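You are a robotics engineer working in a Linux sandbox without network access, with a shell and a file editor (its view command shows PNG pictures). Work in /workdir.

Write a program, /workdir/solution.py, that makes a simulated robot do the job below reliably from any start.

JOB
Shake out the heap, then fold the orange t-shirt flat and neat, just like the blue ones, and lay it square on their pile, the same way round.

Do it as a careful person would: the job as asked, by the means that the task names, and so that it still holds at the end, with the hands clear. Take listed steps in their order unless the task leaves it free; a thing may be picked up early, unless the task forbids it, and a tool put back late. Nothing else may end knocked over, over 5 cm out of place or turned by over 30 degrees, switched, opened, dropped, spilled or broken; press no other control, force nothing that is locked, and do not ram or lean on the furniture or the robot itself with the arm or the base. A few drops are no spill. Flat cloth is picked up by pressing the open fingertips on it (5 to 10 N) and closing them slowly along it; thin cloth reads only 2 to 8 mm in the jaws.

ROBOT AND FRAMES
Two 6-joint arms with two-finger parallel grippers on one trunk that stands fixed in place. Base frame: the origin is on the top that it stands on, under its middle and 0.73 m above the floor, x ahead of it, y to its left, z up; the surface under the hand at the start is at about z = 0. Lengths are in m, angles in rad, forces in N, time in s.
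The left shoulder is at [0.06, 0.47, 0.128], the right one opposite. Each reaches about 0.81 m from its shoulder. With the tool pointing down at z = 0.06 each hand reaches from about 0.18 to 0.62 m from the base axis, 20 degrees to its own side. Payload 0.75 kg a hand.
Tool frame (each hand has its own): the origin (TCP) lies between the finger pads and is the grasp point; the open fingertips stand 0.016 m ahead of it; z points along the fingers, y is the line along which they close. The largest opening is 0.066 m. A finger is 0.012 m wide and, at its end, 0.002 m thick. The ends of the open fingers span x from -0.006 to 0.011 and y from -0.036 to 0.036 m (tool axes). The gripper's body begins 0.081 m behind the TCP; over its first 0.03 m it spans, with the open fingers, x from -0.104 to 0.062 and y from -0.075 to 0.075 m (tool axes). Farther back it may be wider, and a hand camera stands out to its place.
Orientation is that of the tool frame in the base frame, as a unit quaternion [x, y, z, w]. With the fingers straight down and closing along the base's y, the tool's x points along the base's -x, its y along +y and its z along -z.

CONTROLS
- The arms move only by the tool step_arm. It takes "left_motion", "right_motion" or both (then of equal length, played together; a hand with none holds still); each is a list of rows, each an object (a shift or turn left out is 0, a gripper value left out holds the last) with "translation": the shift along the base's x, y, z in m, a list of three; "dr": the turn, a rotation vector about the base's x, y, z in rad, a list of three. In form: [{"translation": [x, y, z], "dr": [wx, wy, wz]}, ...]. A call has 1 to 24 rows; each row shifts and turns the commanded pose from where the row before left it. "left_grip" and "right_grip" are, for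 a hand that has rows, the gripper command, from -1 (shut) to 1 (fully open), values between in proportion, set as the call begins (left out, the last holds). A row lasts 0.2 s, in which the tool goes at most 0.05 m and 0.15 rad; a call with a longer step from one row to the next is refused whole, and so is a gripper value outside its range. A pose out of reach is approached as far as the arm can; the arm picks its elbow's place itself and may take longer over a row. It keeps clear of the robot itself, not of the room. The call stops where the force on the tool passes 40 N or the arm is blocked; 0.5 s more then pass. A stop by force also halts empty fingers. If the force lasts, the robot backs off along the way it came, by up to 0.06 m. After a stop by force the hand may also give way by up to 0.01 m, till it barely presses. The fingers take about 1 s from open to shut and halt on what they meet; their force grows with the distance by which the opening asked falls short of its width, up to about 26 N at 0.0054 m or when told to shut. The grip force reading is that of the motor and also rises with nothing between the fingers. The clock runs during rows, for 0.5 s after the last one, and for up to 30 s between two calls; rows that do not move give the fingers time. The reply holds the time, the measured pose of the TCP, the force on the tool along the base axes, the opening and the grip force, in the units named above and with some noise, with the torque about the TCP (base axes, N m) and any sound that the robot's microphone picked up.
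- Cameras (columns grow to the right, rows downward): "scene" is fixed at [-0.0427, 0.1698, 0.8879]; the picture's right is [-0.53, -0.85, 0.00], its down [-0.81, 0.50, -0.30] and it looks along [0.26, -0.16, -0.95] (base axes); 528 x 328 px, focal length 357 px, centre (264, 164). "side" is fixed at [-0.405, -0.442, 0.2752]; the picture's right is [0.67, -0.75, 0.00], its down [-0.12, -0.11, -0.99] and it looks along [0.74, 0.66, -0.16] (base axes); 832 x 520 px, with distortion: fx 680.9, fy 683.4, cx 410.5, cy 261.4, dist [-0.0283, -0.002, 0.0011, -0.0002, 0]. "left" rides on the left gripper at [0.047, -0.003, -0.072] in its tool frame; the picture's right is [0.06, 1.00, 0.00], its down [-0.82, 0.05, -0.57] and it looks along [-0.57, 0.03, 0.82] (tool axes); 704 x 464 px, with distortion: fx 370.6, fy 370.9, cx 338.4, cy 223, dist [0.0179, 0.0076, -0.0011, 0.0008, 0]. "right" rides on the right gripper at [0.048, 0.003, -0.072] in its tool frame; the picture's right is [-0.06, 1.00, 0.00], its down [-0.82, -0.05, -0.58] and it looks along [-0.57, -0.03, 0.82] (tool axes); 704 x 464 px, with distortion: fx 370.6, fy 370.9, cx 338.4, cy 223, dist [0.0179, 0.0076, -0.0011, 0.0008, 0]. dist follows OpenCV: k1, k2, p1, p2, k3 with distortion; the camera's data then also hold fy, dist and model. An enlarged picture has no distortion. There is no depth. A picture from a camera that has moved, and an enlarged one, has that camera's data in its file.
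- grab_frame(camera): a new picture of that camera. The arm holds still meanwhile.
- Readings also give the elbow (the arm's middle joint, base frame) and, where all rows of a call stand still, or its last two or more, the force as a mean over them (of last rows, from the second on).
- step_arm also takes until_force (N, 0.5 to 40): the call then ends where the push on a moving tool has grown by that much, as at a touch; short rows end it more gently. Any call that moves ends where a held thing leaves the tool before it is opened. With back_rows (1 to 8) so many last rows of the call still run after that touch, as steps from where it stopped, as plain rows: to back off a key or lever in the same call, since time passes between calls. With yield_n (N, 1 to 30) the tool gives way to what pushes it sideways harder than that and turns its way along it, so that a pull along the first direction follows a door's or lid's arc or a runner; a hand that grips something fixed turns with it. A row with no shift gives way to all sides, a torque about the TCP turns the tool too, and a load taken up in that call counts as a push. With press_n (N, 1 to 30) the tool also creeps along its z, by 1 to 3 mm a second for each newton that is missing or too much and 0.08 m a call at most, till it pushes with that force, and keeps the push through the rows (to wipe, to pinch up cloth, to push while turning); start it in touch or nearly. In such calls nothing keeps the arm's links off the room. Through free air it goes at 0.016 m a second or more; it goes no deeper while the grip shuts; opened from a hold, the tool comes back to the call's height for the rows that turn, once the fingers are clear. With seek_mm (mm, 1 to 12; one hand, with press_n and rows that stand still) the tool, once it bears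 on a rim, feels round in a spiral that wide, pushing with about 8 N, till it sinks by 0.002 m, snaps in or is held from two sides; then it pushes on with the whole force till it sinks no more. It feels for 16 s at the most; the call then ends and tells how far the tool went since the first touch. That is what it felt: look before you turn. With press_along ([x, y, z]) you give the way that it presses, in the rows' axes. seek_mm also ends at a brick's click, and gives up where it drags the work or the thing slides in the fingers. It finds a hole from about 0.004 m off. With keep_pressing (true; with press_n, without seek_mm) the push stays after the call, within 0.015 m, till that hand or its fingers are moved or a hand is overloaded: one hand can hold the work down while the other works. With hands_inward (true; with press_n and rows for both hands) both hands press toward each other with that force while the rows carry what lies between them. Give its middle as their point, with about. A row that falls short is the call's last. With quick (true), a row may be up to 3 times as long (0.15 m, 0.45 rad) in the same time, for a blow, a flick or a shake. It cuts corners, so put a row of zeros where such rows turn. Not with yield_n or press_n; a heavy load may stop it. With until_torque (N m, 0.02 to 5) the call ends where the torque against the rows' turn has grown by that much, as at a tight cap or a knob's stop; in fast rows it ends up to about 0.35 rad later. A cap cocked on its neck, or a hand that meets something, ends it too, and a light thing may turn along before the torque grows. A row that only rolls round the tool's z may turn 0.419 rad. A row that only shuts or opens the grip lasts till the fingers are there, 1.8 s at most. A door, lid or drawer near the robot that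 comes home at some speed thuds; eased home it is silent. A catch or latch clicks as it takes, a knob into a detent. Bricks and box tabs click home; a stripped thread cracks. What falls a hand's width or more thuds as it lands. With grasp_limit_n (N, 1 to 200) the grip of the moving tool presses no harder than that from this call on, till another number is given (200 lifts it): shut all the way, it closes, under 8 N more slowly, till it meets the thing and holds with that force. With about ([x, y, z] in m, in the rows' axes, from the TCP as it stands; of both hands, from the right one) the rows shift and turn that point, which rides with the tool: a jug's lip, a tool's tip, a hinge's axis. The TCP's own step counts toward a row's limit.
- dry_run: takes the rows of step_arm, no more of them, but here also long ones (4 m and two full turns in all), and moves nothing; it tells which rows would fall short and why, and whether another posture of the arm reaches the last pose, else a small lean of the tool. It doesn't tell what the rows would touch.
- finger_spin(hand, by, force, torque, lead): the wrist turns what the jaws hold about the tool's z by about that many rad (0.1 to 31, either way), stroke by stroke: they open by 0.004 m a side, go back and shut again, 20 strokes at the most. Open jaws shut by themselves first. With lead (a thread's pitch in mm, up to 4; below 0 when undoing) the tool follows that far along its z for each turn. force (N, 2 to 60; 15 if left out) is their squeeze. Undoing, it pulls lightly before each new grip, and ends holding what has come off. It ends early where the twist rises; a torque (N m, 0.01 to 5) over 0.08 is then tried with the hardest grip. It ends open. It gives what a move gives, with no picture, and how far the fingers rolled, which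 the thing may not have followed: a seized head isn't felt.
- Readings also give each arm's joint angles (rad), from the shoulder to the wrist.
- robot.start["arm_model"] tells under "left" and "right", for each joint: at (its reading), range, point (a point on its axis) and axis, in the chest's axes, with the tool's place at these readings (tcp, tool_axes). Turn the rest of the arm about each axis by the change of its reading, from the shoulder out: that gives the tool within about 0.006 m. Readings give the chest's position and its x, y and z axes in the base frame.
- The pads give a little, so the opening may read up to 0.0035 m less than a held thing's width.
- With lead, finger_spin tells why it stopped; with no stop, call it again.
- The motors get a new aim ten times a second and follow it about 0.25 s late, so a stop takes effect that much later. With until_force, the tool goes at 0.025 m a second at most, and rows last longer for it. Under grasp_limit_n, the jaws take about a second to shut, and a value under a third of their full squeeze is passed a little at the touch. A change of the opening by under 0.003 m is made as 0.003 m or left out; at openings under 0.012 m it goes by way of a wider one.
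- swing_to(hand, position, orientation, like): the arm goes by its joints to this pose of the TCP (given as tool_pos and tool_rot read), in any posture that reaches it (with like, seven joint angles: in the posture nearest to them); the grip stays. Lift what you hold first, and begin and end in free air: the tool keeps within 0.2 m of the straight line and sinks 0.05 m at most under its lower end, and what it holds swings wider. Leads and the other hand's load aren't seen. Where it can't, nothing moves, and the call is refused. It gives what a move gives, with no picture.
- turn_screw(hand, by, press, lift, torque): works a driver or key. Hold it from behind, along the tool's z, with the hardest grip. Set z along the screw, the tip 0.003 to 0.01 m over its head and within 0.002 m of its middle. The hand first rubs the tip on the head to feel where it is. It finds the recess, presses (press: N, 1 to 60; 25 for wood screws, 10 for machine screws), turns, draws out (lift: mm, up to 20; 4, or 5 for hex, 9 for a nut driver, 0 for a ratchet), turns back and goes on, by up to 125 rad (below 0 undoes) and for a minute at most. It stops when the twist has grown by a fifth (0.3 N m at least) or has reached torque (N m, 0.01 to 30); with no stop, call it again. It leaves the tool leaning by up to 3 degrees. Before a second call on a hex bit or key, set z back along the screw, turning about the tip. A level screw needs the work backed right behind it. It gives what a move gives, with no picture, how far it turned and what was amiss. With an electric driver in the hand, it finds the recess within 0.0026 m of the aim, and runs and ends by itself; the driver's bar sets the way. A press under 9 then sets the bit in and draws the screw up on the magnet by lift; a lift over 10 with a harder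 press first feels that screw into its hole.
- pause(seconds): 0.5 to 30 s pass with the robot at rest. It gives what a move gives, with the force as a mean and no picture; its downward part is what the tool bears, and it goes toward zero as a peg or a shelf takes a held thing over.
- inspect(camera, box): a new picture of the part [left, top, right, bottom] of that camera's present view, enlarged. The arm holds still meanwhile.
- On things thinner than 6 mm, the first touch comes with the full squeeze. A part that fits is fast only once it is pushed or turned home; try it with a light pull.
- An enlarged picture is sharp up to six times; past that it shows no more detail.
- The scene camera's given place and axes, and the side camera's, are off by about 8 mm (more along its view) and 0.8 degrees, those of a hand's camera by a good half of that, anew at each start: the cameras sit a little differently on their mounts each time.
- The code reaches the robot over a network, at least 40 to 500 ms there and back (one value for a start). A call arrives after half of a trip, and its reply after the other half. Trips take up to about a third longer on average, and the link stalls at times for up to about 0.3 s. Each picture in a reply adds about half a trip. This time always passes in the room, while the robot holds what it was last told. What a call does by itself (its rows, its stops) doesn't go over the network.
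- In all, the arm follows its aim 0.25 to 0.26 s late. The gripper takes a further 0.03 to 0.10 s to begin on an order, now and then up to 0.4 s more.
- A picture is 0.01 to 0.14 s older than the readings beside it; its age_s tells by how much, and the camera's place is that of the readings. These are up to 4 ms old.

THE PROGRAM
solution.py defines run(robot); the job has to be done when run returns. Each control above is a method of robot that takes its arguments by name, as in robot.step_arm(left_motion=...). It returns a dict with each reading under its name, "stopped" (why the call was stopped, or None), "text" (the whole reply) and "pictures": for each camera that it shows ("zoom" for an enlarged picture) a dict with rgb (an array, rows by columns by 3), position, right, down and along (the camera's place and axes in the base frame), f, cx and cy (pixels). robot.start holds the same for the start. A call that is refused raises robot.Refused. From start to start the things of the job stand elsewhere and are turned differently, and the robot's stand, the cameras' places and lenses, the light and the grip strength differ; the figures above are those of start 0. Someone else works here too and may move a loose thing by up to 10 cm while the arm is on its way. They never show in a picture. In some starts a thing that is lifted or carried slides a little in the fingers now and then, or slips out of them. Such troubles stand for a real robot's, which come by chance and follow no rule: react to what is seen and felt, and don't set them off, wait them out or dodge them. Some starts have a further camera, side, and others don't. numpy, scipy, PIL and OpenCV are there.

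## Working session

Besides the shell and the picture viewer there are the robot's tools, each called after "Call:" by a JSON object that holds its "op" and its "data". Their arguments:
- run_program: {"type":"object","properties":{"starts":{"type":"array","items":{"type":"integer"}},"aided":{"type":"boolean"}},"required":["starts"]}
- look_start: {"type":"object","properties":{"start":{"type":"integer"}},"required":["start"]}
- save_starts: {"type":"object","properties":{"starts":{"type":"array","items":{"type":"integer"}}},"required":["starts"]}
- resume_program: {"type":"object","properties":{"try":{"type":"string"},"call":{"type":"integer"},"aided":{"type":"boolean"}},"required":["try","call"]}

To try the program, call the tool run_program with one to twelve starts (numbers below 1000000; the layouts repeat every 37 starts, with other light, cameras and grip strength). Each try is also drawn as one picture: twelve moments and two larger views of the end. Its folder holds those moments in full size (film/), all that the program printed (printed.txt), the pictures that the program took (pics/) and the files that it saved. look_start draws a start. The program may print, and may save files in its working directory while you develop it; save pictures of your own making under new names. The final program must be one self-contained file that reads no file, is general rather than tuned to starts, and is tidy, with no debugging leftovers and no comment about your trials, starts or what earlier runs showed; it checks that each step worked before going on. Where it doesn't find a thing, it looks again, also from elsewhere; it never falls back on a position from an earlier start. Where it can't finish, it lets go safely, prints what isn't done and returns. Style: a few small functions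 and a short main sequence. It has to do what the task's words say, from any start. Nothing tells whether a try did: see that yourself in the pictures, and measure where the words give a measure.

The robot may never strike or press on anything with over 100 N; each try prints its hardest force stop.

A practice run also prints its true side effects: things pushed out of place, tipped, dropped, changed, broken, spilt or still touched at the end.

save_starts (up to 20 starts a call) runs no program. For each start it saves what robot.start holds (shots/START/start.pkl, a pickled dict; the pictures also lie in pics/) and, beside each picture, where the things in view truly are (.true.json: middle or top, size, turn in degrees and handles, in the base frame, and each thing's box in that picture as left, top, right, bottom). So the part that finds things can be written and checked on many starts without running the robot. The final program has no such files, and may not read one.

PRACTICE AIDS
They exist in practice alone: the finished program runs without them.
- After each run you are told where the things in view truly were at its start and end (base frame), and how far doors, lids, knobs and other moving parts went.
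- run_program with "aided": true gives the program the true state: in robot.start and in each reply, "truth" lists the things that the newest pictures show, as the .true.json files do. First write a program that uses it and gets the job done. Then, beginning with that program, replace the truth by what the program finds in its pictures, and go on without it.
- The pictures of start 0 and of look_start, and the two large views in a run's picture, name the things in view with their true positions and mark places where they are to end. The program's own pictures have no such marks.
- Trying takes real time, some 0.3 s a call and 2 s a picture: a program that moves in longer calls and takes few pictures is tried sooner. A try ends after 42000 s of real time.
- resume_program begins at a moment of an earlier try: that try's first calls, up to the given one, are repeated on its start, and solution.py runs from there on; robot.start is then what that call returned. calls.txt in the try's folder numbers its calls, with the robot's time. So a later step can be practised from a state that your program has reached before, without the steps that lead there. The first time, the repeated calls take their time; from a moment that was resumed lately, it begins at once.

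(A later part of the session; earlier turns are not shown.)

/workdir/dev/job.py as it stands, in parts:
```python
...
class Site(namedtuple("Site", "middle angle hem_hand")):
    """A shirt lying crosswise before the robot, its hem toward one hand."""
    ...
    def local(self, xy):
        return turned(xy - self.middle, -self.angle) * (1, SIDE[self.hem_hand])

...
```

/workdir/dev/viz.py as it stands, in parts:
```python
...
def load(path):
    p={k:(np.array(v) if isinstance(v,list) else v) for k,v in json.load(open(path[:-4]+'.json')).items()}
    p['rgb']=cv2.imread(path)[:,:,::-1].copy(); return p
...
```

```bash
cd /workdir; sed -n '/^def shake_and_lay/,/^def put_down/p;/^def lay_sideways/,/^# -----/p' dev/job_v15_043.py; sed -n '/^def spread_and_fold_sides/,/^def slide/p' dev/job_v15_043.py; sed -n '/development wrapper$/,$p' runs/043_start3/solution.py;  sed -n '/^def shake_and_lay/,/^def put_down/p' dev/job_v12_040.py; sed -n '/development wrapper$/,$p' runs/040_start*/solution.py | head -40; timeout 100 python3 dev/holds.py '044*'
```

```text
def shake_and_lay(arms, ends, far_end, angle, slack=0.0):
    """Shake the shirt and draw it onto the table against the heading angle, from far_end to the hands' ends."""
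    away = heading(angle)
    drops = {h: (far_end - ends[h]) @ away for h in HANDS}

    def hanging(h, ahead, above):
        return at(ends[h] + turned(np.array([drops[h] + ahead, -SIDE[h] * slack / 2]), angle), drops[h] + above)

    def lead(way, step):
        arms.carry({h: [arms.pose(h, p[:2], p[2], angle - SIDE[h] * np.pi / 2, lean_back(p)) for p in way(h)] for h in HANDS}, step=step)
    run_up = max(a for a in np.arange(-0.2, 0.11, 0.01) if a == -0.2 or all(norm(hanging(h, a, 0.04) - SHOULDER[h]) < 0.75 for h in HANDS))
    lead(lambda h: [hanging(h, run_up - 0.16, 0.06)], 0.07)
    lead(lambda h: [hanging(h, run_up - 0.09 - 0.08 * (i % 2), 0.09 - 0.05 * (i % 2)) for i in range(5)], 0.13)
    lead(lambda h: [hanging(h, run_up, 0.04), hanging(h, run_up, 0.02), at(ends[h] + 0.05 * away, 0.06), at(ends[h], 0.03)], 0.049)


def put_down(arms):
def lay_sideways(arms, table, site, tolerance):
    """Lay the shirt, held by one side, at the site. Returns where it lies, and whether flat on its front."""
    holds = np.array([site.point(0.02 - a, b) for a, b in HOLDS])
    squeeze = min(0.345, norm(arms.apart()) + 0.02) / norm(holds[0] - holds[1])
    ends = {h: holds.mean(0) + squeeze * (p - holds.mean(0)) for (h, _), p in zip(site.holds(), holds)}
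    for slant in (0.15, 0.25):  # the hem's hand is held higher, or the shoulders roll in
        shake_and_lay(arms, ends, site.point(0.265, -0.128), site.angle - slant * SIDE[site.hem_hand], 0.015)
        laid, foldable, rumpled, at_hem = as_laid(arms, table, site, slant)
        if not foldable or rumpled < tolerance or at_hem:
            break
    return laid, foldable and rumpled < tolerance


def as_laid(arms, table, site, tag):
    cloth, view = table.look()
    hidden = table.hidden(cloth, view) | (site.local(GRID)[..., 0] < -0.1)
    fit, cost = fit_shirt(cloth, hidden, site)
    laid, (rumpled, at_hem) = site_of(fit), flaw(cloth, hidden, fit, cost)
    astray = max(norm(laid.local(arms.tip(h)[:2]) - (0.02 - a, b)) for h, (a, b) in laid.holds())
    note("laid", fit.round(3).tolist(), round(cost, 2), "s", tag, "flaw", round(rumpled, 2), "astray", round(astray, 3), "print", shows_print(view, cloth), "apart", round(norm(arms.apart()), 3))
    return laid, astray < 0.075 and not shows_print(view, cloth), rumpled, at_hem


# ---------------------------------------------------------------- folding
def spread_and_fold_sides(arms, table):
    """Shake the shirt and turn it over until it lies flat on its front, then fold in both sides."""
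    site = fold = None
    for tolerance in np.linspace(1, 1.7, 14):
        hem_hand, fit, rumpled = take_side(arms, table, site, fold)
        if not hem_hand:
            site = fold = None
            shake_out(arms, table)
        elif fold and rumpled < 1.3 * tolerance and abs(fit[4] - HALF_WIDTH) < 0.015 * tolerance:
            fold_side(arms, table, site_of(fit), 1, HALF_WIDTH + 0.6 * (HALF_WIDTH - fit[4]))
            return site_of(fit)
        else:
            site, ready = lay_sideways(arms, table, table.sites[hem_hand], tolerance)
            fold = HALF_WIDTH if ready else None
            if ready:
                fold_side(arms, table, site, -1, HALF_WIDTH)
            else:
                put_down(arms)
    raise Setback("the shirt would not lie flat")


def slide(arms, hand, site, goal, b=0.0):
def shake_and_lay(arms, ends, far_end, angle):
    """Shake the shirt and draw it onto the table against the heading angle, from far_end to the hands' ends."""
    away = heading(angle)
    drops = {h: (far_end - ends[h]) @ away for h in HANDS}

    def hanging(h, ahead, above):
        return at(ends[h] + (drops[h] + ahead) * away, drops[h] + above)

    def lead(way, step):
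        arms.carry({h: [arms.pose(h, p[:2], p[2], angle - SIDE[h] * np.pi / 2, lean_back(p)) for p in way(h)] for h in HANDS}, step=step)
    run_up = max(a for a in np.arange(-0.2, 0.11, 0.01) if a == -0.2 or all(norm(hanging(h, a, 0.04) - SHOULDER[h]) < 0.75 for h in HANDS))
    lead(lambda h: [hanging(h, run_up - 0.16, 0.06)], 0.07)
    lead(lambda h: [hanging(h, run_up - 0.09 - 0.08 * (i % 2), 0.09 - 0.05 * (i % 2)) for i in range(5)], 0.13)
    lead(lambda h: [hanging(h, run_up, 0.04), hanging(h, run_up, 0.02), at(ends[h] + 0.05 * away, 0.06), at(ends[h], 0.03)], 0.049)


def put_down(arms):
0.21 044_start89  #303  D    RL c0 0.23 pinch-corner hem 2.6 slv 4.2 | laid 2.3 3.5 | gap 2.9 4.1 n 22 22 apart 34.0 -> 32.9
0.72 044_start107 #39   D    RL c0 0.38 pinch-corner hem 2.0 slv 2.0 | laid 2.3 0.8 | gap 2.4 3.0 n 32 10 apart 35.4 -> 34.4
0.92 044_start89  #258  D    LR c0 0.64 pinch-corner hem 37.0 slv 17.0 | laid 36.7 12.8 | gap 3.4 3.4 n 22 22 apart 33.5 -> 33.8
0.36 044_start110 #39   T    LR c0 0.24 pinch-corner hem 1.9 slv 2.8 | laid 1.0 3.0 | gap 2.2 3.7 n 23 23 apart 32.8 -> 34.3
0.42 044_start95  #72   T    LR c0 0.24 pinch-corner hem 3.3 slv 1.4 | laid 2.6 3.0 | gap 2.2 3.1 n 17 20 apart 35.2 -> 33.2
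0.53 044_start93  #39   T    LR c0 0.30 pinch-corner hem 3.8 slv 1.9 | laid 3.6 0.9 | gap 4.2 3.1 n  4 25 apart 34.3 -> 35.1
0.08 044_start89  #66   flat LR c0 0.10 pinch-corner hem 2.6 slv 3.2 | laid 2.2 3.1 | gap 2.4 3.1 n 22 22 apart 33.1 -> 34.4
0.35 044_start84  #75   flat LR c0 1.23 pinch-corner hem 3.0 slv 1.5 | laid 2.1 1.2 | gap 2.0 1.7 n 29 28 apart 31.2 -> 34.4
0.41 044_start104 #63   flat RL c0 0.51 pinch-corner hem 0.6 slv 2.9 | laid 1.2 2.9 | gap 2.6 3.6 n 32 31 apart 35.1 -> 36.7
0.43 044_start74  #80   flat LR c0 1.08 pinch-corner hem 1.6 slv 3.2 | laid 0.9 1.5 | gap 3.0 2.6 n 33 33 apart 31.1 -> 32.7
0.59 044_start110 #99   flat LR c0 0.10 pinch-corner hem 1.4 slv 2.5 | laid 1.8 1.0 | gap 2.2 2.7 n 23 24 apart 37.2 -> 36.0
0.68 044_start93  #52   flat LR c0 1.15 pinch-corner hem 1.0 slv 2.6 | laid 1.1 1.6 | gap 1.7 3.4 n 26  4 apart 35.9 -> 35.5
0.92 044_start79  #72   flat RL c0 0.39 pinch-corner hem 3.6 slv 2.5 | laid 1.8 0.8 | gap 2.2 3.5 n 33  4 apart 34.4 -> 34.5
0.96 044_start83  #71   flat LR c0 0.96 pinch-corner hem 3.1 slv 8.2 | laid 1.8 5.6 | gap 2.1 1.3 n 23 23 apart 38.3 -> 37.2
0.96 044_start87  #63   flat RL c0 0.29 pinch-corner hem 1.1 slv 1.5 | laid 1.7 1.0 | gap 3.5 2.2 n 24 22 apart 36.5 -> 35.6
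1.09 044_start107 #68   flat RL c0 0.10 pinch-corner hem 2.6 slv 1.9 | laid 2.4 1.5 | gap 3.4 2.6 n 10 33 apart 35.2 -> 33.7
1.18 044_start93  #85   flat LR c0 0.26 pinch-corner hem 0.9 slv 2.7 | laid 1.3 2.3 | gap 1.4 3.4 n 26  6 apart 35.8 -> 37.3
1.32 044_start87  #88   flat RL c0 0.72 pinch-corner hem 2.1 slv 2.5 | laid 2.2 2.7 | gap 4.0 3.0 n  6 24 apart 35.0 -> 35.4
1.34 044_start100 #78   flat LR c0 0.13 pinch-corner hem 2.3 slv 2.5 | laid 3.0 2.1 | gap 2.3 2.5 n 33 33 apart 31.7 -> 30.2
1.86 044_start107 #93   flat RL c0 1.67 pinch-corner hem 4.6 slv 8.4 | laid 3.4 4.9 | gap 3.0 1.8 n 33 33 apart 30.8 -> 32.6
```

```bash
cd /workdir; tail -45 runs/043_start3/solution.py; cat runs/043_*/log.txt | grep '^laid' | sed 's/.*\] //' | awk '{k=$3; n[k]++; if($5<1)g[k]++; s[k]+=$5} END{for(k in n) print k,n[k],g[k]+0,s[k]/n[k]}' | sort; python3 -c "import mujoco" ; python3 -c "import numba"; which gcc g++ cc
```

```text
import sys, traceback; sys.path.insert(0,'/workdir/dev')
import job
from job import *
from spy import Spy
def run(robot):
    robot=Spy(robot,limit=370); job.note=robot.note
    job.look=lambda a:[robot.grab_frame(camera=c) for c in("side","scene") if c in robot.start["pictures"]]
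    half,lay=job.fold_in_half,job.lay_sideways
    rng=np.random.default_rng(int(robot.start['left_tool_pos'][0]*1e4)); todo=[(k,s) for k in (0,0.02,0.04) for s in (0.05,0.15,0.25)]; rng.shuffle(todo)
    def half2(*a): robot.limit=490; return half(*a)
    def lay2(arms,table,site,tol):
        holds=np.array([site.point(0.02-a,b) for a,b in HOLDS])
        ends={h:holds.mean(0)+0.345/norm(holds[0]-holds[1])*(p-holds.mean(0)) for (h,_),p in zip(site.holds(),holds)}
        robot.note('APART',round(norm(arms.apart()),3))
        if 0.32<norm(arms.apart())<0.375 and robot.last['time_s']<200:
            while todo:
                k,s=todo.pop()
                job.shake_and_lay(arms,ends,site.point(0.265,-0.128),site.angle-s*SIDE[site.hem_hand],k)
                job.as_laid(arms,table,site,f'{s}/{k}/0')
                for i,(a,b) in enumerate(((0.0,0.05),(0.01,-0.075))):
                    try: arms.carry({h:[arms.shifted(h,at(site.point(a,b)-site.middle,0)) ] for h in HANDS},step=0.025)
                    except Setback as e: robot.note('drag',e)
                    job.as_laid(arms,table,site,f'{s}/{k}/{i+1}')
            arms.carry({h:[arms.pose(h,ends[h],0.05,site.yaw(h),lean_back(ends[h]))] for h in HANDS})
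        return lay(arms,table,site,tol)
    job.fold_in_half,job.lay_sideways=half2,lay2
    try: job.main(robot); job.look(None)
    except Exception: robot.note('EXC',traceback.format_exc()[-400:])
0.05/0.02/0 6 1 1.77833
0.05/0.02/1 6 2 1.65333
0.05/0.02/2 6 1 1.62
0.05/0.04/0 6 1 2.05667
0.05/0.04/1 6 1 2.045
0.05/0.04/2 6 1 1.81167
0.05/0/0 6 1 1.97667
0.05/0/1 6 2 1.53333
0.05/0/2 6 0 1.635
0.15 32 10 1.73969
0.15/0.02/0 6 1 1.91
0.15/0.02/1 6 1 1.72667
0.15/0.02/2 6 2 1.66167
0.15/0.04/0 6 1 1.85833
0.15/0.04/1 6 2 1.755
0.15/0.04/2 6 1 1.62833
0.15/0/0 6 2 1.67167
0.15/0/1 6 3 1.41333
0.15/0/2 6 2 1.37833
0.25/0.02/0 6 2 1.50167
0.25/0.02/1 6 2 1.39
0.25/0.02/2 6 2 1.28
0.25/0.04/0 6 1 1.47833
0.25/0.04/1 6 3 1.48
0.25/0.04/2 6 1 1.365
0.25/0/0 6 3 1.29667
0.25/0/1 6 3 1.22167
0.25/0/2 6 3 1.16667Traceback (most recent call last):
  File "<string>", line 1, in <module>
    import numba
ModuleNotFoundError: No module named 'numba'
which: no gcc in (/usr/local/sbin:/usr/local/bin:/usr/sbin:/usr/bin:/sbin:/bin)
which: no g++ in (/usr/local/sbin:/usr/local/bin:/usr/sbin:/usr/bin:/sbin:/bin)
which: no cc in (/usr/local/sbin:/usr/local/bin:/usr/sbin:/usr/bin:/sbin:/bin)
```

```bash
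cd /workdir; cat > dev/span.py <<'E'
import sys,json,glob,re; sys.path.insert(0,'/workdir/dev')
from job import *
rows=[]
for r in sorted(sum([glob.glob('/workdir/runs/'+g) for g in sys.argv[1].split(',')],[])):
    st=None
    for l in open(r+'/log.txt'):
        m=re.match(r'fit (\[.*?\]) ([\d.]+)',l)
        if m: f=json.loads(m[1]); st=dict(c0=float(m[2]),pin={},g={},sp=[],F=[],kind='flat' if f[4]>0.3 else 'fold')
        if st and 'step_arm' in l:
            F={}
            for h,p,ff,n,g in re.findall(r' ([LR])(\[.*?\]) F(\[.*?\]).*? n=(\S+) g=(\S+)',l):
                st[h]=np.array(json.loads(p)); st['g'][h]=float(g); F[h]=np.array(json.loads(ff))
                if {'L':'left','R':'right'}[h]+'_grip=-1.0' in l: st['pin'][h]=st[h]; st['sp']=[];st['F']=[]
            if len(F)==2 and len(st['pin'])==2 and 'grip' not in l:
                d=st['L']-st['R']; st['sp'].append(100*norm(d)); st['F'].append((F['R']-F['L'])@d/norm(d)/2)
            call=l.split()[0]
        m=re.match(r'laid (\[.*?\]) ([\d.]+)',l)
        if m and st and len(st['pin'])==2:
            f=np.array(json.loads(m[1])); hs='LR' if np.cos(f[2])>0 else 'RL'; p=100*norm(st['pin']['L']-st['pin']['R'])
            rows.append((float(m[2]),'%-12s #%-4s %-4s %s c0 %.2f gap %.1f %.1f pinch %.1f '%(r[14:],call,st['kind'],hs,st['c0'],*[1e3*st['g'][h] for h in hs],p)+' '.join('%+.1f'%(s-p) for s in st['sp'])+' F '+' '.join('%.0f'%s for s in st['F'])))
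            st=None
for c,s in sorted(rows): print('%.2f'%c,s)
E
timeout 100 python3 dev/span.py '044*,043*,042*,041*' | awk '$7<0.6'
```

```text
0.07 041_start18  #343  flat LR c0 0.24 gap 3.6 2.9 pinch 34.0 +2.0 +1.6 +0.2 F -6 -2 2
0.08 041_start26  #72   flat LR c0 0.50 gap 2.8 2.6 pinch 32.9 +1.2 +1.1 -0.4 F -6 -6 1
0.08 041_start3   #65   fold LR c0 0.18 gap 2.8 2.2 pinch 35.8 +1.9 +1.5 -0.1 F -5 -2 3
0.08 044_start89  #66   flat LR c0 0.10 gap 2.4 3.1 pinch 33.1 +1.0 +1.4 +1.3 F -5 -4 2
0.09 041_start3   #78   flat LR c0 0.08 gap 2.2 1.4 pinch 35.7 +1.3 +1.0 -0.4 F -5 -3 2
0.09 043_start59  #172  fold RL c0 0.47 gap 1.7 2.5 pinch 32.5 +0.4 +0.7 +1.0 F -6 -2 -0
0.10 041_start18  #82   fold RL c0 0.15 gap 2.4 2.6 pinch 35.3 +2.2 +1.6 +0.8 F -5 -1 2
0.10 043_start5   #183  flat RL c0 0.27 gap 2.2 4.8 pinch 35.4 -1.0 -1.0 -0.5 F -5 -7 2
0.11 041_start24  #38   fold LR c0 0.40 gap 3.5 2.7 pinch 36.7 +0.9 +0.7 -0.2 F -5 -5 2
0.13 041_start7   #97   flat LR c0 0.50 gap 3.8 3.4 pinch 35.4 +1.3 +1.4 +0.3 F -5 -3 2
0.13 042_start3   #93   fold RL c0 0.32 gap 3.9 2.8 pinch 32.8 +0.7 +3.2 +3.4 +1.7 F -4 -6 0 4
0.14 041_start0   #38   fold LR c0 0.48 gap 2.2 2.8 pinch 35.5 +1.7 +2.1 +0.6 F -4 -1 2
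0.14 041_start18  #98   flat RL c0 0.38 gap 2.6 4.4 pinch 36.2 +0.8 +0.7 -0.7 F -6 -2 2
0.16 041_start18  #327  flat LR c0 0.31 gap 2.4 3.6 pinch 34.9 +1.5 +1.4 +0.3 F -6 -0 2
0.16 041_start24  #54   flat LR c0 0.11 gap 2.2 2.2 pinch 36.6 +1.4 +0.5 -0.4 F -6 -3 1
0.16 042_start5   #104  flat RL c0 0.40 gap 2.5 2.2 pinch 34.3 -0.8 +0.4 +0.2 -0.5 F -5 -6 -4 2
0.17 042_start16  #42   fold RL c0 0.35 gap 1.9 2.7 pinch 33.7 +0.4 +2.5 +2.8 +0.9 F -2 -5 -5 4
0.18 043_start43  #48   fold RL c0 0.28 gap 3.2 2.7 pinch 32.8 -0.5 -0.1 -1.7 F -4 -3 3
0.19 042_start1   #99   flat RL c0 0.37 gap 2.3 3.0 pinch 33.4 +0.6 +1.8 +2.2 +1.3 F -2 -1 1 3
0.19 043_start5   #167  fold RL c0 0.16 gap 2.5 2.5 pinch 32.9 +1.1 +1.3 +1.4 F -6 -5 4
0.21 042_start10  #60   flat LR c0 0.21 gap 2.3 2.1 pinch 35.7 -1.8 -0.7 -0.4 -1.9 F -4 -6 -7 2
0.21 043_start49  #111  fold LR c0 0.11 gap 3.0 2.4 pinch 34.8 -1.1 -0.9 -0.7 F -7 -2 2
0.21 043_start5   #84   fold RL c0 0.12 gap 2.0 2.8 pinch 31.2 +1.6 +1.5 +1.7 F -6 -6 4
0.21 043_start59  #185  flat RL c0 0.08 gap 2.2 3.9 pinch 34.5 +0.2 -0.3 +0.4 F -6 -1 1
0.21 044_start89  #303  fold RL c0 0.23 gap 2.9 4.1 pinch 34.0 -1.3 -1.3 -1.1 F -6 -4 1
0.22 041_start0   #119  fold LR c0 0.07 gap 2.5 4.3 pinch 36.1 +1.1 +1.4 -0.6 F -5 0 2
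0.26 042_start11  #51   fold RL c0 0.23 gap 4.9 3.9 pinch 31.4 +1.3 +3.0 +2.8 +1.8 F -2 -2 -4 3
0.26 042_start5   #86   fold RL c0 0.41 gap 3.9 2.8 pinch 33.2 -0.4 +0.9 +1.0 -0.2 F -4 -5 -7 3
0.31 042_start13  #222  fold LR c0 0.59 gap 2.3 2.9 pinch 35.7 -4.3 -2.5 -2.0 -3.2 F -5 0 -3 2
0.35 041_start18  #311  fold LR c0 0.38 gap 3.1 3.6 pinch 33.9 +2.1 +1.9 +1.0 F -5 -2 3
0.35 041_start24  #187  fold LR c0 0.17 gap 2.5 2.7 pinch 35.9 +1.3 +1.2 +0.1 F -3 -3 3
0.36 044_start110 #39   fold LR c0 0.24 gap 2.2 3.7 pinch 32.8 +1.2 +1.3 +1.5 F -2 -3 4
0.39 043_start11  #48   fold RL c0 0.37 gap 2.6 4.6 pinch 28.7 +2.3 +2.7 +2.5 F -7 -4 2
0.41 041_start15  #114  flat LR c0 0.19 gap 2.7 2.9 pinch 34.7 +1.6 +1.8 +0.6 F -6 -4 2
0.41 041_start7   #136  flat LR c0 0.59 gap 4.3 2.9 pinch 35.0 +1.4 +1.6 +0.2 F -7 -0 2
0.41 044_start104 #63   flat RL c0 0.51 gap 2.6 3.6 pinch 35.1 +1.7 +0.9 +1.5 F -5 -2 2
0.42 042_start1   #84   fold RL c0 0.20 gap 2.3 1.6 pinch 34.6 -1.4 -0.1 +0.4 -0.7 F -6 3 -1 2
0.42 044_start95  #72   fold LR c0 0.24 gap 2.2 3.1 pinch 35.2 -1.7 -1.5 -2.0 F -6 -2 3
0.43 041_start2   #58   fold RL c0 0.44 gap 4.8 3.5 pinch 32.3 +4.0 +4.1 +3.2 F -3 -1 5
0.45 041_start26  #51   flat LR c0 0.19 gap 2.0 2.5 pinch 32.3 +2.2 +2.7 +0.7 F -7 -6 2
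0.49 042_start13  #42   fold RL c0 0.37 gap 2.1 2.7 pinch 32.6 -0.9 +2.7 +2.5 +1.2 F -4 -0 -2 1
0.50 043_start3   #73   fold RL c0 0.26 gap 1.8 2.9 pinch 33.3 -1.5 -1.4 -1.2 F -6 0 3
0.53 044_start93  #39   fold LR c0 0.30 gap 4.2 3.1 pinch 34.3 +0.0 +0.2 +0.8 F -5 -2 3
0.54 041_start7   #38   fold RL c0 0.16 gap 2.6 2.6 pinch 32.2 +3.9 +4.0 +3.0 F 0 1 11
0.57 041_start0   #51   flat LR c0 0.12 gap 2.5 3.1 pinch 34.5 +1.0 +0.2 -0.8 F -6 -6 3
0.57 041_start7   #71   fold LR c0 0.42 gap 2.4 3.1 pinch 34.7 +2.6 +2.9 +1.7 F -3 0 6
0.57 042_start21  #42   fold RL c0 0.58 gap 4.2 2.3 pinch 32.2 +0.1 +2.8 +3.0 +1.2 F -2 -1 -4 6
0.58 042_start3   #42   fold RL c0 0.53 gap 3.4 1.9 pinch 33.2 -4.9 -2.0 -1.9 -3.2 F 2 -3 -0 3
0.59 044_start110 #99   flat LR c0 0.10 gap 2.2 2.7 pinch 37.2 -1.4 -1.5 -1.3 F -6 -5 1
0.61 042_start0   #78   fold LR c0 0.34 gap 2.5 4.0 pinch 36.7 -1.2 +1.4 +1.3 -0.1 F -2 -2 -2 3
0.64 042_start3   #108  flat RL c0 0.14 gap 1.9 3.1 pinch 35.1 -2.3 +0.6 +0.9 -0.3 F -4 -3 -4 1
0.65 041_start7   #84   flat LR c0 0.21 gap 2.6 3.1 pinch 36.2 +0.1 +0.0 -1.3 F -7 -4 3
0.70 041_start5   #185  fold LR c0 0.33 gap 2.8 2.2 pinch 34.6 +1.9 +1.3 +0.1 F -6 -3 3
0.72 041_start5   #139  fold LR c0 0.34 gap 2.2 4.8 pinch 31.3 +4.1 +3.9 +3.0 F -2 2 10
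0.72 044_start107 #39   fold RL c0 0.38 gap 2.4 3.0 pinch 35.4 -1.1 -1.0 -1.0 F -4 -2 2
0.76 041_start10  #58   fold RL c0 0.39 gap 2.3 3.2 pinch 29.7 +4.3 +4.3 +2.9 F -6 -6 4
0.76 042_start4   #45   fold LR c0 0.53 gap 3.5 3.2 pinch 35.7 -0.9 +0.4 +0.1 -0.9 F -5 -2 -5 2
0.77 042_start0   #42   fold LR c0 0.37 gap 3.1 2.5 pinch 26.3 +1.6 +4.5 +4.7 +3.3 F -3 -3 -4 4
0.81 041_start26  #85   flat LR c0 0.12 gap 3.2 2.8 pinch 33.1 +0.6 +0.9 -0.8 F -6 -5 1
0.81 042_start9   #42   fold LR c0 0.19 gap 2.4 1.9 pinch 36.9 -2.0 +1.6 +1.3 +0.0 F -4 -5 -5 2
0.82 043_start26  #180  fold RL c0 0.33 gap 1.9 2.9 pinch 36.3 -6.9 -6.2 -6.8 F -6 -7 2
0.83 041_start18  #249  fold LR c0 0.30 gap 3.6 2.9 pinch 33.0 +3.1 +2.7 +1.4 F -5 0 3
0.85 042_start0   #118  fold LR c0 0.06 gap 2.5 4.3 pinch 35.3 -0.8 +1.7 +1.5 +0.1 F -2 -2 0 2
0.90 043_start26  #39   fold LR c0 0.53 gap 1.9 2.8 pinch 33.2 -3.7 -4.0 -2.9 F -7 -8 3
0.91 043_start10  #148  fold LR c0 0.57 gap 3.0 2.5 pinch 36.0 -3.1 -2.7 -2.5 F -8 -3 2
0.92 044_start79  #72   flat RL c0 0.39 gap 2.2 3.5 pinch 34.4 +0.0 -0.1 +0.1 F -5 -5 3
0.96 044_start87  #63   flat RL c0 0.29 gap 3.5 2.2 pinch 36.5 -1.2 -1.3 -0.9 F -5 -5 1
0.99 041_start16  #38   fold RL c0 0.38 gap 1.3 3.6 pinch 33.0 +3.7 +3.9 +2.5 F -4 2 3
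1.03 042_start1   #48   fold RL c0 0.19 gap 2.1 1.6 pinch 34.2 -1.1 +1.5 +2.1 +0.8 F -6 1 -2 2
1.09 044_start107 #68   flat RL c0 0.10 gap 3.4 2.6 pinch 35.2 -1.9 -1.7 -1.5 F -5 -7 1
1.10 043_start10  #115  fold LR c0 0.29 gap 4.4 2.3 pinch 31.8 +1.4 +1.1 +1.2 F -7 -8 3
1.17 043_start44  #73   fold RL c0 0.23 gap 2.3 1.7 pinch 35.5 -2.3 -2.7 -0.2 F -7 -7 2
1.18 043_start59  #138  flat RL c0 0.50 gap 2.2 2.8 pinch 32.4 +1.6 +1.3 +1.8 F -5 -4 3
1.18 044_start93  #85   flat LR c0 0.26 gap 1.4 3.4 pinch 35.8 +1.5 +1.3 +1.5 F -6 -6 2
1.24 043_start49  #75   fold LR c0 0.33 gap 1.1 3.5 pinch 28.6 -1.3 -1.5 -0.7 F -6 -5 3
1.33 043_start10  #82   fold LR c0 0.45 gap 3.7 2.3 pinch 30.5 +1.6 +0.8 +1.4 F -7 -6 3
1.34 044_start100 #78   flat LR c0 0.13 gap 2.3 2.5 pinch 31.7 -2.0 -1.8 -1.5 F -5 -6 2
1.35 041_start16  #127  flat RL c0 0.53 gap 2.5 3.8 pinch 36.1 +1.0 +1.1 -0.4 F -5 -5 1
1.41 041_start26  #152  fold RL c0 0.34 gap 2.0 2.8 pinch 33.8 -1.9 -1.4 -3.3 F -5 -2 2
1.57 043_start21  #60   fold LR c0 0.16 gap 2.1 2.7 pinch 35.1 -4.1 -4.4 -1.4 F -6 -8 3
1.62 043_start39  #135  fold LR c0 0.13 gap 1.5 3.5 pinch 30.3 +1.4 +1.8 +1.7 F -7 -6 2
1.80 041_start7   #110  flat LR c0 0.11 gap 2.9 2.4 pinch 35.6 +1.1 +1.1 +0.2 F -6 -2 2
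1.87 043_start44  #180  fold RL c0 0.28 gap 2.0 1.7 pinch 34.4 +0.3 +0.3 +0.5 F -6 -6 1
```

```bash
cd /workdir; cat > dev/rl.py <<'E'
"""rl.py GLOB: truth and hands through the landing, in the true pile's axes (cm)"""
import sys,json,glob,re; sys.path.insert(0,'/workdir/dev')
from job import *
np.set_printoptions(precision=1,suppress=True,linewidth=200)
P=json.load(open('/workdir/dev/piles.json'))
for r in sorted(sum([glob.glob('/workdir/runs/'+g) for g in sys.argv[1].split(',')],[])):
    x,y,yaw=P[str(int(r.split('start')[1])%37)]; pile=Site(np.array([x,y]),yaw,'right'); H={}; last=None
    for l in open(r+'/log.txt'):
        if l[0].isdigit(): call=l.split()[0]
        for h,p,g in re.findall(r' ([LR])(\[.*?\]) F.*? g=(\S+)',l): H[h]=np.array(json.loads(p)),float(g)
        if l.startswith('pile'):
            m=re.match(r'pile \[(.*?)\] (\S+)',l); print(r[14:],'pile error',100*pile.local(np.array(m[1].split(),float)),round(float(m[2])-np.degrees(yaw),1))
        if l.startswith(('result','span 0.1','ACC','SETB','collar at')) and last: print('      ',l.strip())
        if 'TRUTH' in l:
            t=json.loads(l.split('TRUTH')[1])
            if norm(np.array(t['centre'][:2])-(x,y))>0.08: continue
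            c=100*pile.local(np.array(t['corners'])[:,:2]); a=np.sort(c[:,0]); b=np.sort(c[:,1])
            s='centre %s near %s far %s collar %s fold %s neck %s top %.3f '%(100*pile.local(np.array(t['centre'][:2])),a[:2],a[2:],b[:2],b[2:],100*pile.local(np.array(t['neck'][:2])),t['top_z'])+' '.join('%s %s z%.1f'%(h,100*pile.local(p[:2]),100*p[2]) for h,(p,g) in H.items() if g<0.03)
            if s[:60]!=last: print('  #'+call,s)
            last=s[:60]
E
timeout 100 python3 dev/rl.py '044*'; grep -B1 -E '^(packet|strip)' runs/044_*/log.txt | grep -o 'top_z": [0-9.]*' | tr '\n' ' '
```

```text
044_start104 pile error [-0.1 -1.3] -1.4
044_start74 pile error [-0.2 -0.2] -1.1
  #179 centre [-1.4  1.3] near [-11.   -9.6] far [5.6 8.2] collar [-10.3  -8.9] fold [10.9 11.5] neck [  0.2 -10.9] top 0.114 L [ 7.3 -6.1] z10.3 R [-8.3 -4.4] z9.9
  #180 centre [-1.2  1.1] near [-10.9  -9.7] far [6.2 8.2] collar [-10.8  -9. ] fold [10.8 11.3] neck [  0.1 -10.8] top 0.107 L [ 7.9 -6.4] z9.2 R [-8.3 -4.5] z9.7
  #183 centre [-1.2  1.1] near [-10.8  -9.7] far [6.2 8.2] collar [-10.8  -9. ] fold [10.8 11.4] neck [  0.1 -10.8] top 0.109 L [ 7.9 -6.4] z9.2 R [-8.4 -4.5] z9.8
  #184 centre [-1.4  1. ] near [-10.9  -7.9] far [6.2 8.2] collar [-10.8 -10.6] fold [10.8 11.4] neck [  0.3 -11. ] top 0.104 L [ 7.9 -6.4] z9.2
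  #188 centre [-1.5  0.9] near [-10.9  -8. ] far [6.1 8.3] collar [-10.8 -10.8] fold [10.7 11.4] neck [  0.8 -11.4] top 0.117 L [ 7.8 -6.6] z10.5
  #189 centre [-1.3  0.9] near [-10.9  -7.9] far [6.5 8.4] collar [-11.2 -10.8] fold [10.6 11.4] neck [  1.  -11.3] top 0.100 
  #190 centre [-1.4  0.8] near [-10.9  -7.9] far [6.5 8.4] collar [-11.2 -10.8] fold [10.6 11.4] neck [  1.  -11.3] top 0.100 
       result [-0.015  0.001] 0.01 [0.199 0.229] out 0.009 fill 1.0 blue 0.0018 True
  #197 centre [-1.4  0.8] near [-10.9  -7.9] far [6.5 8.3] collar [-11.2 -10.8] fold [10.7 11.4] neck [  1.  -11.3] top 0.097 
  #198 centre [-1.4  0.8] near [-10.8 -10.8] far [6.4 8.1] collar [-11.   -7.8] fold [10.6 11.2] neck [  0.9 -11.3] top 0.094 
  #199 centre [-1.4  0.8] near [-10.8 -10.7] far [6.3 8.2] collar [-11.1  -7.9] fold [10.6 11.1] neck [  1.  -11.4] top 0.094 
  #200 centre [-1.3  0.8] near [-10.8  -7.8] far [6.2 8.4] collar [-11.5 -10.7] fold [10.6 11.2] neck [  1.  -11.4] top 0.093 
       result [-0.016  0.001] 0.01 [0.199 0.229] out 0.009 fill 1.0 blue 0.002 True
  #208 centre [-1.3  0.8] near [-10.8 -10.8] far [6.6 8.3] collar [-11.1  -8. ] fold [10.7 11.1] neck [  1.  -11.4] top 0.093 
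  #209 centre [-1.2  0.9] near [-11.4 -10.8] far [6.6 8.3] collar [-11.1  -8. ] fold [10.4 10.7] neck [  1.  -11.4] top 0.094 
  #210 centre [-1.1  0.8] near [-11.4 -10.8] far [6.3 8.4] collar [-11.5  -8. ] fold [10.4 10.6] neck [  0.9 -11.5] top 0.098 
       result [-0.016  0.001] 0.01 [0.198 0.229] out 0.009 fill 1.0 blue 0.0018 True
       ACCEPTED
044_start89 pile error [ 0.2 -0.2] -2.2
  #176 centre [1.2 3. ] near [-9.7 -9.1] far [10.6 10.9] collar [-8.5 -7.1] fold [12.9 13.6] neck [ 2.4 -8.6] top 0.112 L [ 8.7 -6.7] z8.9 R [-8.5 -4.4] z9.2
  #177 centre [1.3 2.8] near [-9.7 -9. ] far [10.7 11.2] collar [-8.5 -7.2] fold [12.8 13.5] neck [ 2.6 -8.6] top 0.116 L [ 8.9 -6.7] z9.3 R [-8.5 -4.5] z9.1
  #178 centre [1.3 2.8] near [-9.7 -9. ] far [10.7 11.4] collar [-8.3 -7.2] fold [12.8 13.5] neck [ 2.7 -8.5] top 0.119 L [ 9.2 -6.5] z9.6 R [-8.5 -4.5] z9.1
  #179 centre [1.3 2.8] near [-9.8 -9. ] far [10.7 11.4] collar [-8.3 -7.2] fold [12.8 13.5] neck [ 2.7 -8.5] top 0.116 L [ 9.2 -6.5] z9.3 R [-8.6 -4.5] z8.9
  #180 centre [1.3 2.8] near [-9.8 -9. ] far [10.7 11.5] collar [-8.4 -7.2] fold [12.8 13.5] neck [ 2.7 -8.5] top 0.117 L [ 9.2 -6.5] z9.3 R [-8.6 -4.5] z9.5
  #183 centre [1.3 2.8] near [-9.7 -8.9] far [10.7 11.5] collar [-8.4 -7.3] fold [12.7 13.5] neck [ 2.8 -8.5] top 0.116 L [ 9.2 -6.5] z9.3 R [-8.6 -4.6] z8.9
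  #184 centre [2.8 2.3] near [-8.2 -5.5] far [11.7 12.4] collar [-9.3 -8.7] fold [11.7 13.3] neck [ 5.6 -8.9] top 0.117 L [ 9.2 -6.5] z9.3
  #186 centre [2.7 2.3] near [-8.2 -5.8] far [11.8 11.8] collar [-9.3 -9. ] fold [11.7 13.2] neck [ 5.1 -9.2] top 0.110 L [ 9.6 -7.2] z8.7
  #187 centre [2.6 2.3] near [-8.1 -5.8] far [11.2 11.7] collar [-9.3 -8.5] fold [11.7 13.3] neck [ 5.1 -9.1] top 0.113 L [ 9.1 -6.7] z9.0
  #190 centre [2.6 2.3] near [-8.1 -5.6] far [11.3 11.7] collar [-9.2 -8.5] fold [11.7 13.3] neck [ 5. -9.] top 0.115 L [ 9.1 -6.6] z9.2
  #191 centre [2.9 2.1] near [-8.1 -5.8] far [11.7 13.5] collar [-9.6 -9.3] fold [11.6 13.3] neck [ 4.9 -9.7] top 0.093 
       result [0.026 0.016] -0.04 [0.214 0.232] out 0.013 fill 1.0 blue 0.004 True
  #200 centre [3.  2.2] near [-8.1 -5.6] far [11.7 13.5] collar [-9.5 -9.2] fold [11.5 13.3] neck [ 5.  -9.6] top 0.091 
  #201 centre [2.4 1.6] near [-8.3 -6.6] far [11.7 13.2] collar [-9.8 -9.6] fold [10.9 11.9] neck [  4.1 -10.4] top 0.091 
  #202 centre [2.3 1.5] near [-8. -7.] far [11.8 13. ] collar [-9.9 -9.7] fold [11.4 11.9] neck [  3.8 -10.5] top 0.092 
       result [0.02 0.01] 0.01 [0.211 0.235] out 0.011 fill 1.0 blue 0.0022 True
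  #211 centre [2.2 1.3] near [-8.3 -7.1] far [11.5 13.1] collar [-9.9 -9.8] fold [10.9 10.9] neck [  3.7 -10.6] top 0.092 
  #212 centre [2.1 1.2] near [-8.  -7.5] far [11.7 13. ] collar [-9.9 -9.8] fold [11.1 11.3] neck [  3.4 -10.7] top 0.091 
       result [0.017 0.008] 0.02 [0.211 0.235] out 0.01 fill 1.0 blue 0.0008 True
       ACCEPTED
       SETBACK trying the redo
  #223 centre [2.1 1.2] near [-8.  -7.5] far [11.8 12.9] collar [-9.8 -9.8] fold [11.  11.3] neck [  3.4 -10.7] top 0.091 
  #224 centre [2.6 1.2] near [-8.3 -7.2] far [12.2 13.7] collar [-9.8 -9.6] fold [10.3 10.8] neck [  3.4 -10.9] top 0.098 L [9.6 2.4] z7.6
  #225 centre [7.4 3. ] near [-4.1  3.4] far [10.5 15.9] collar [-7.  -3.5] fold [ 5.4 14.6] neck [ 9.8 -7.2] top 0.263 L [9.5 2.6] z26.0
044_start95 pile error [-0.5 -0.3] -1.2
  #173 centre [-2.6  3.7] near [-12.7 -12.5] far [6.7 7.3] collar [-6.8 -5.4] fold [13.2 13.5] neck [ 0.5 -7.6] top 0.104 L [ 5.8 -4.4] z9.7 R [-11.5  -1.6] z8.9
  #174 centre [-2.9  3.2] near [-13.2 -12.8] far [6.6 6.7] collar [-7.1 -6.1] fold [12.1 13.3] neck [ 0.7 -7.9] top 0.109 L [ 5.9 -4.7] z9.5 R [-11.6  -2.5] z9.4
  #177 centre [-3.1  3. ] near [-13.5 -13. ] far [6.3 6.7] collar [-7.1 -6.5] fold [11.6 13.2] neck [ 0.6 -8. ] top 0.100 L [ 5.9 -4.7] z9.5 R [-11.8  -2.7] z8.5
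  #178 centre [-3.  3.] near [-13.4 -13.2] far [6.4 6.8] collar [-7.6 -7.3] fold [12.1 13.3] neck [ 0.8 -8.1] top 0.099 L [ 5.9 -4.7] z9.5
  #180 centre [-1.4  2.1] near [-12.6 -10.8] far [7.4 8.7] collar [-8.9 -8.4] fold [11.1 12.8] neck [ 2.5 -8.9] top 0.100 L [ 7.9 -5.9] z9.6
  #181 centre [-1.   1.9] near [-12.3 -10.3] far [7.7 9.1] collar [-9.2 -8.5] fold [10.8 12.7] neck [ 2.9 -9.1] top 0.100 L [ 8.4 -6.1] z9.9
  #182 centre [-1.   1.9] near [-12.3 -10.3] far [7.7 9. ] collar [-9.2 -8.6] fold [10.8 12.6] neck [ 2.9 -9.1] top 0.100 L [ 8.3 -6.1] z9.6
  #183 centre [-1.   1.8] near [-12.3 -10.3] far [7.8 8.7] collar [-9.2 -8.6] fold [10.8 12.6] neck [ 2.6 -9.1] top 0.099 L [ 8.1 -6.2] z8.8
  #187 centre [-1.   1.8] near [-12.3 -10.3] far [7.7 9.2] collar [-9.2 -8.9] fold [10.8 12.6] neck [ 3.  -9.4] top 0.098 
  #188 centre [-1.   1.8] near [-12.3 -10.3] far [7.7 9.3] collar [-9.2 -8.9] fold [10.8 12.6] neck [ 3.  -9.5] top 0.098 
       result [-0.012  0.013] -0.08 [0.212 0.233] out 0.013 fill 1.0 blue 0.0004 True
  #196 centre [-1.   1.8] near [-12.2 -10.1] far [7.8 9.3] collar [-9.1 -8.9] fold [10.7 12.6] neck [ 3.  -9.4] top 0.099 
  #197 centre [-1.   1.8] near [-12.1 -10.2] far [7.7 9.4] collar [-9.1 -9. ] fold [10.7 12.5] neck [ 3.  -9.5] top 0.099 
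  #198 centre [-1.   1.7] near [-12.2 -10.3] far [7.7 9.5] collar [-9.2 -9. ] fold [10.7 12.5] neck [ 3.1 -9.6] top 0.098 
       result [-0.011  0.013] -0.09 [0.214 0.232] out 0.013 fill 1.01 blue 0.0003 True
  #206 centre [-1.   1.7] near [-12.1 -10.2] far [7.7 9.5] collar [-9.1 -9. ] fold [10.6 12.5] neck [ 3.1 -9.6] top 0.099 
  #207 centre [-1.   1.7] near [-12.  -10.2] far [7.6 9.5] collar [-9.1 -9. ] fold [10.5 12.4] neck [ 3.1 -9.6] top 0.099 
  #208 centre [-0.9  1.6] near [-12.1 -10.3] far [7.7 9.5] collar [-9.2 -8.9] fold [10.6 12.4] neck [ 3.2 -9.7] top 0.098 
       result [-0.011  0.012] -0.08 [0.214 0.232] out 0.013 fill 1.01 blue 0.0003 True
       ACCEPTED
top_z": 0.054 top_z": 0.055 top_z": 0.052 top_z": 0.041 top_z": 0.041 top_z": 0.048 top_z": 0.046 top_z": 0.039 top_z": 0.053 top_z": 0.053 
```

```bash
cd /workdir; for s in 89 74 95 104 110; do echo -n "044_$s:"; awk '/grab_frame camera=scene/{n=$1} /^(laid|crease|fit.*far|strip|way|packet)/{printf "%s,",n}' runs/044_start$s/log.txt; echo; grep -E '^(crease|way)' runs/044_start$s/log.txt; done
```

```text
044_89:67,69,71,73,84,91,103,130,149,259,304,306,308,310,
crease -1 0.102 [-0.024  0.115] {'left': np.float64(0.009), 'right': np.float64(0.015)}
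crease -1 0.102 [-0.012  0.105] {'left': np.float64(0.0), 'right': np.float64(0.004)}
crease 1 0.101 [-0.021  0.1  ] {'left': np.float64(-0.004), 'right': np.float64(0.002)}
way [-0.022 -0.371]
crease -1 0.102 [0.051 0.107] {'right': np.float64(0.014), 'left': np.float64(0.0)}
crease -1 0.102 [0.032 0.105] {'right': np.float64(0.008), 'left': np.float64(-0.001)}
crease -1 0.102 [0.021 0.103] {'right': np.float64(0.005), 'left': np.float64(-0.001)}
044_74:81,83,85,87,89,97,99,101,109,118,140,156,
crease -1 0.102 [0.037 0.105] {'left': np.float64(0.01), 'right': np.float64(0.0)}
crease -1 0.102 [0.012 0.104] {'left': np.float64(0.004), 'right': np.float64(0.001)}
crease -1 0.102 [0.002 0.103] {'left': np.float64(0.001), 'right': np.float64(0.0)}
crease 1 0.101 [-0.077  0.109] {'left': np.float64(-0.004), 'right': np.float64(0.015)}
crease 1 0.101 [-0.033  0.099] {'left': np.float64(-0.007), 'right': np.float64(0.001)}
crease 1 0.101 [-0.03   0.098] {'left': np.float64(-0.007), 'right': np.float64(0.0)}
way [ 0.011 -0.365]
044_95:73,75,77,79,87,89,96,105,133,149,
crease -1 0.102 [0.044 0.098] {'left': np.float64(0.002), 'right': np.float64(-0.01)}
crease -1 0.102 [0.002 0.102] {'left': np.float64(-0.0), 'right': np.float64(-0.001)}
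crease 1 0.102 [0.063 0.103] {'left': np.float64(0.012), 'right': np.float64(-0.005)}
crease 1 0.102 [0.023 0.101] {'left': np.float64(0.003), 'right': np.float64(-0.004)}
way [ 0.011 -0.353]
044_104:64,66,68,70,72,80,82,84,91,104,132,148,165,
crease -1 0.102 [-0.059  0.106] {'right': np.float64(-0.006), 'left': np.float64(0.01)}
crease -1 0.102 [-0.029  0.103] {'right': np.float64(-0.004), 'left': np.float64(0.004)}
crease -1 0.102 [-0.014  0.101] {'right': np.float64(-0.004), 'left': np.float64(0.0)}
crease 1 0.101 [0.023 0.105] {'right': np.float64(0.008), 'left': np.float64(0.002)}
crease 1 0.101 [0.019 0.103] {'right': np.float64(0.005), 'left': np.float64(-0.0)}
crease 1 0.101 [0.009 0.101] {'right': np.float64(0.002), 'left': np.float64(-0.001)}
way [ 0.002 -0.367]
044_110:40,42,44,52,54,56,64,100,
crease -1 0.102 None {'left': 0.0, 'right': 0.0}
crease 1 0.103 [-0.057  0.109] {'left': np.float64(-0.004), 'right': np.float64(0.011)}
crease 1 0.103 [-0.027  0.101] {'left': np.float64(-0.007), 'right': np.float64(0.0)}
crease 1 0.103 [-0.008  0.101] {'left': np.float64(-0.004), 'right': np.float64(-0.002)}
```

```bash
cd /workdir; python3 dev/at.py 5 390 0.33 044_89:67,73,91,103,130 044_74:81,89,109,118,140 044_95:73,79,96,105,133 044_104:64,72,91,104,132
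```

```text
(no output)
```

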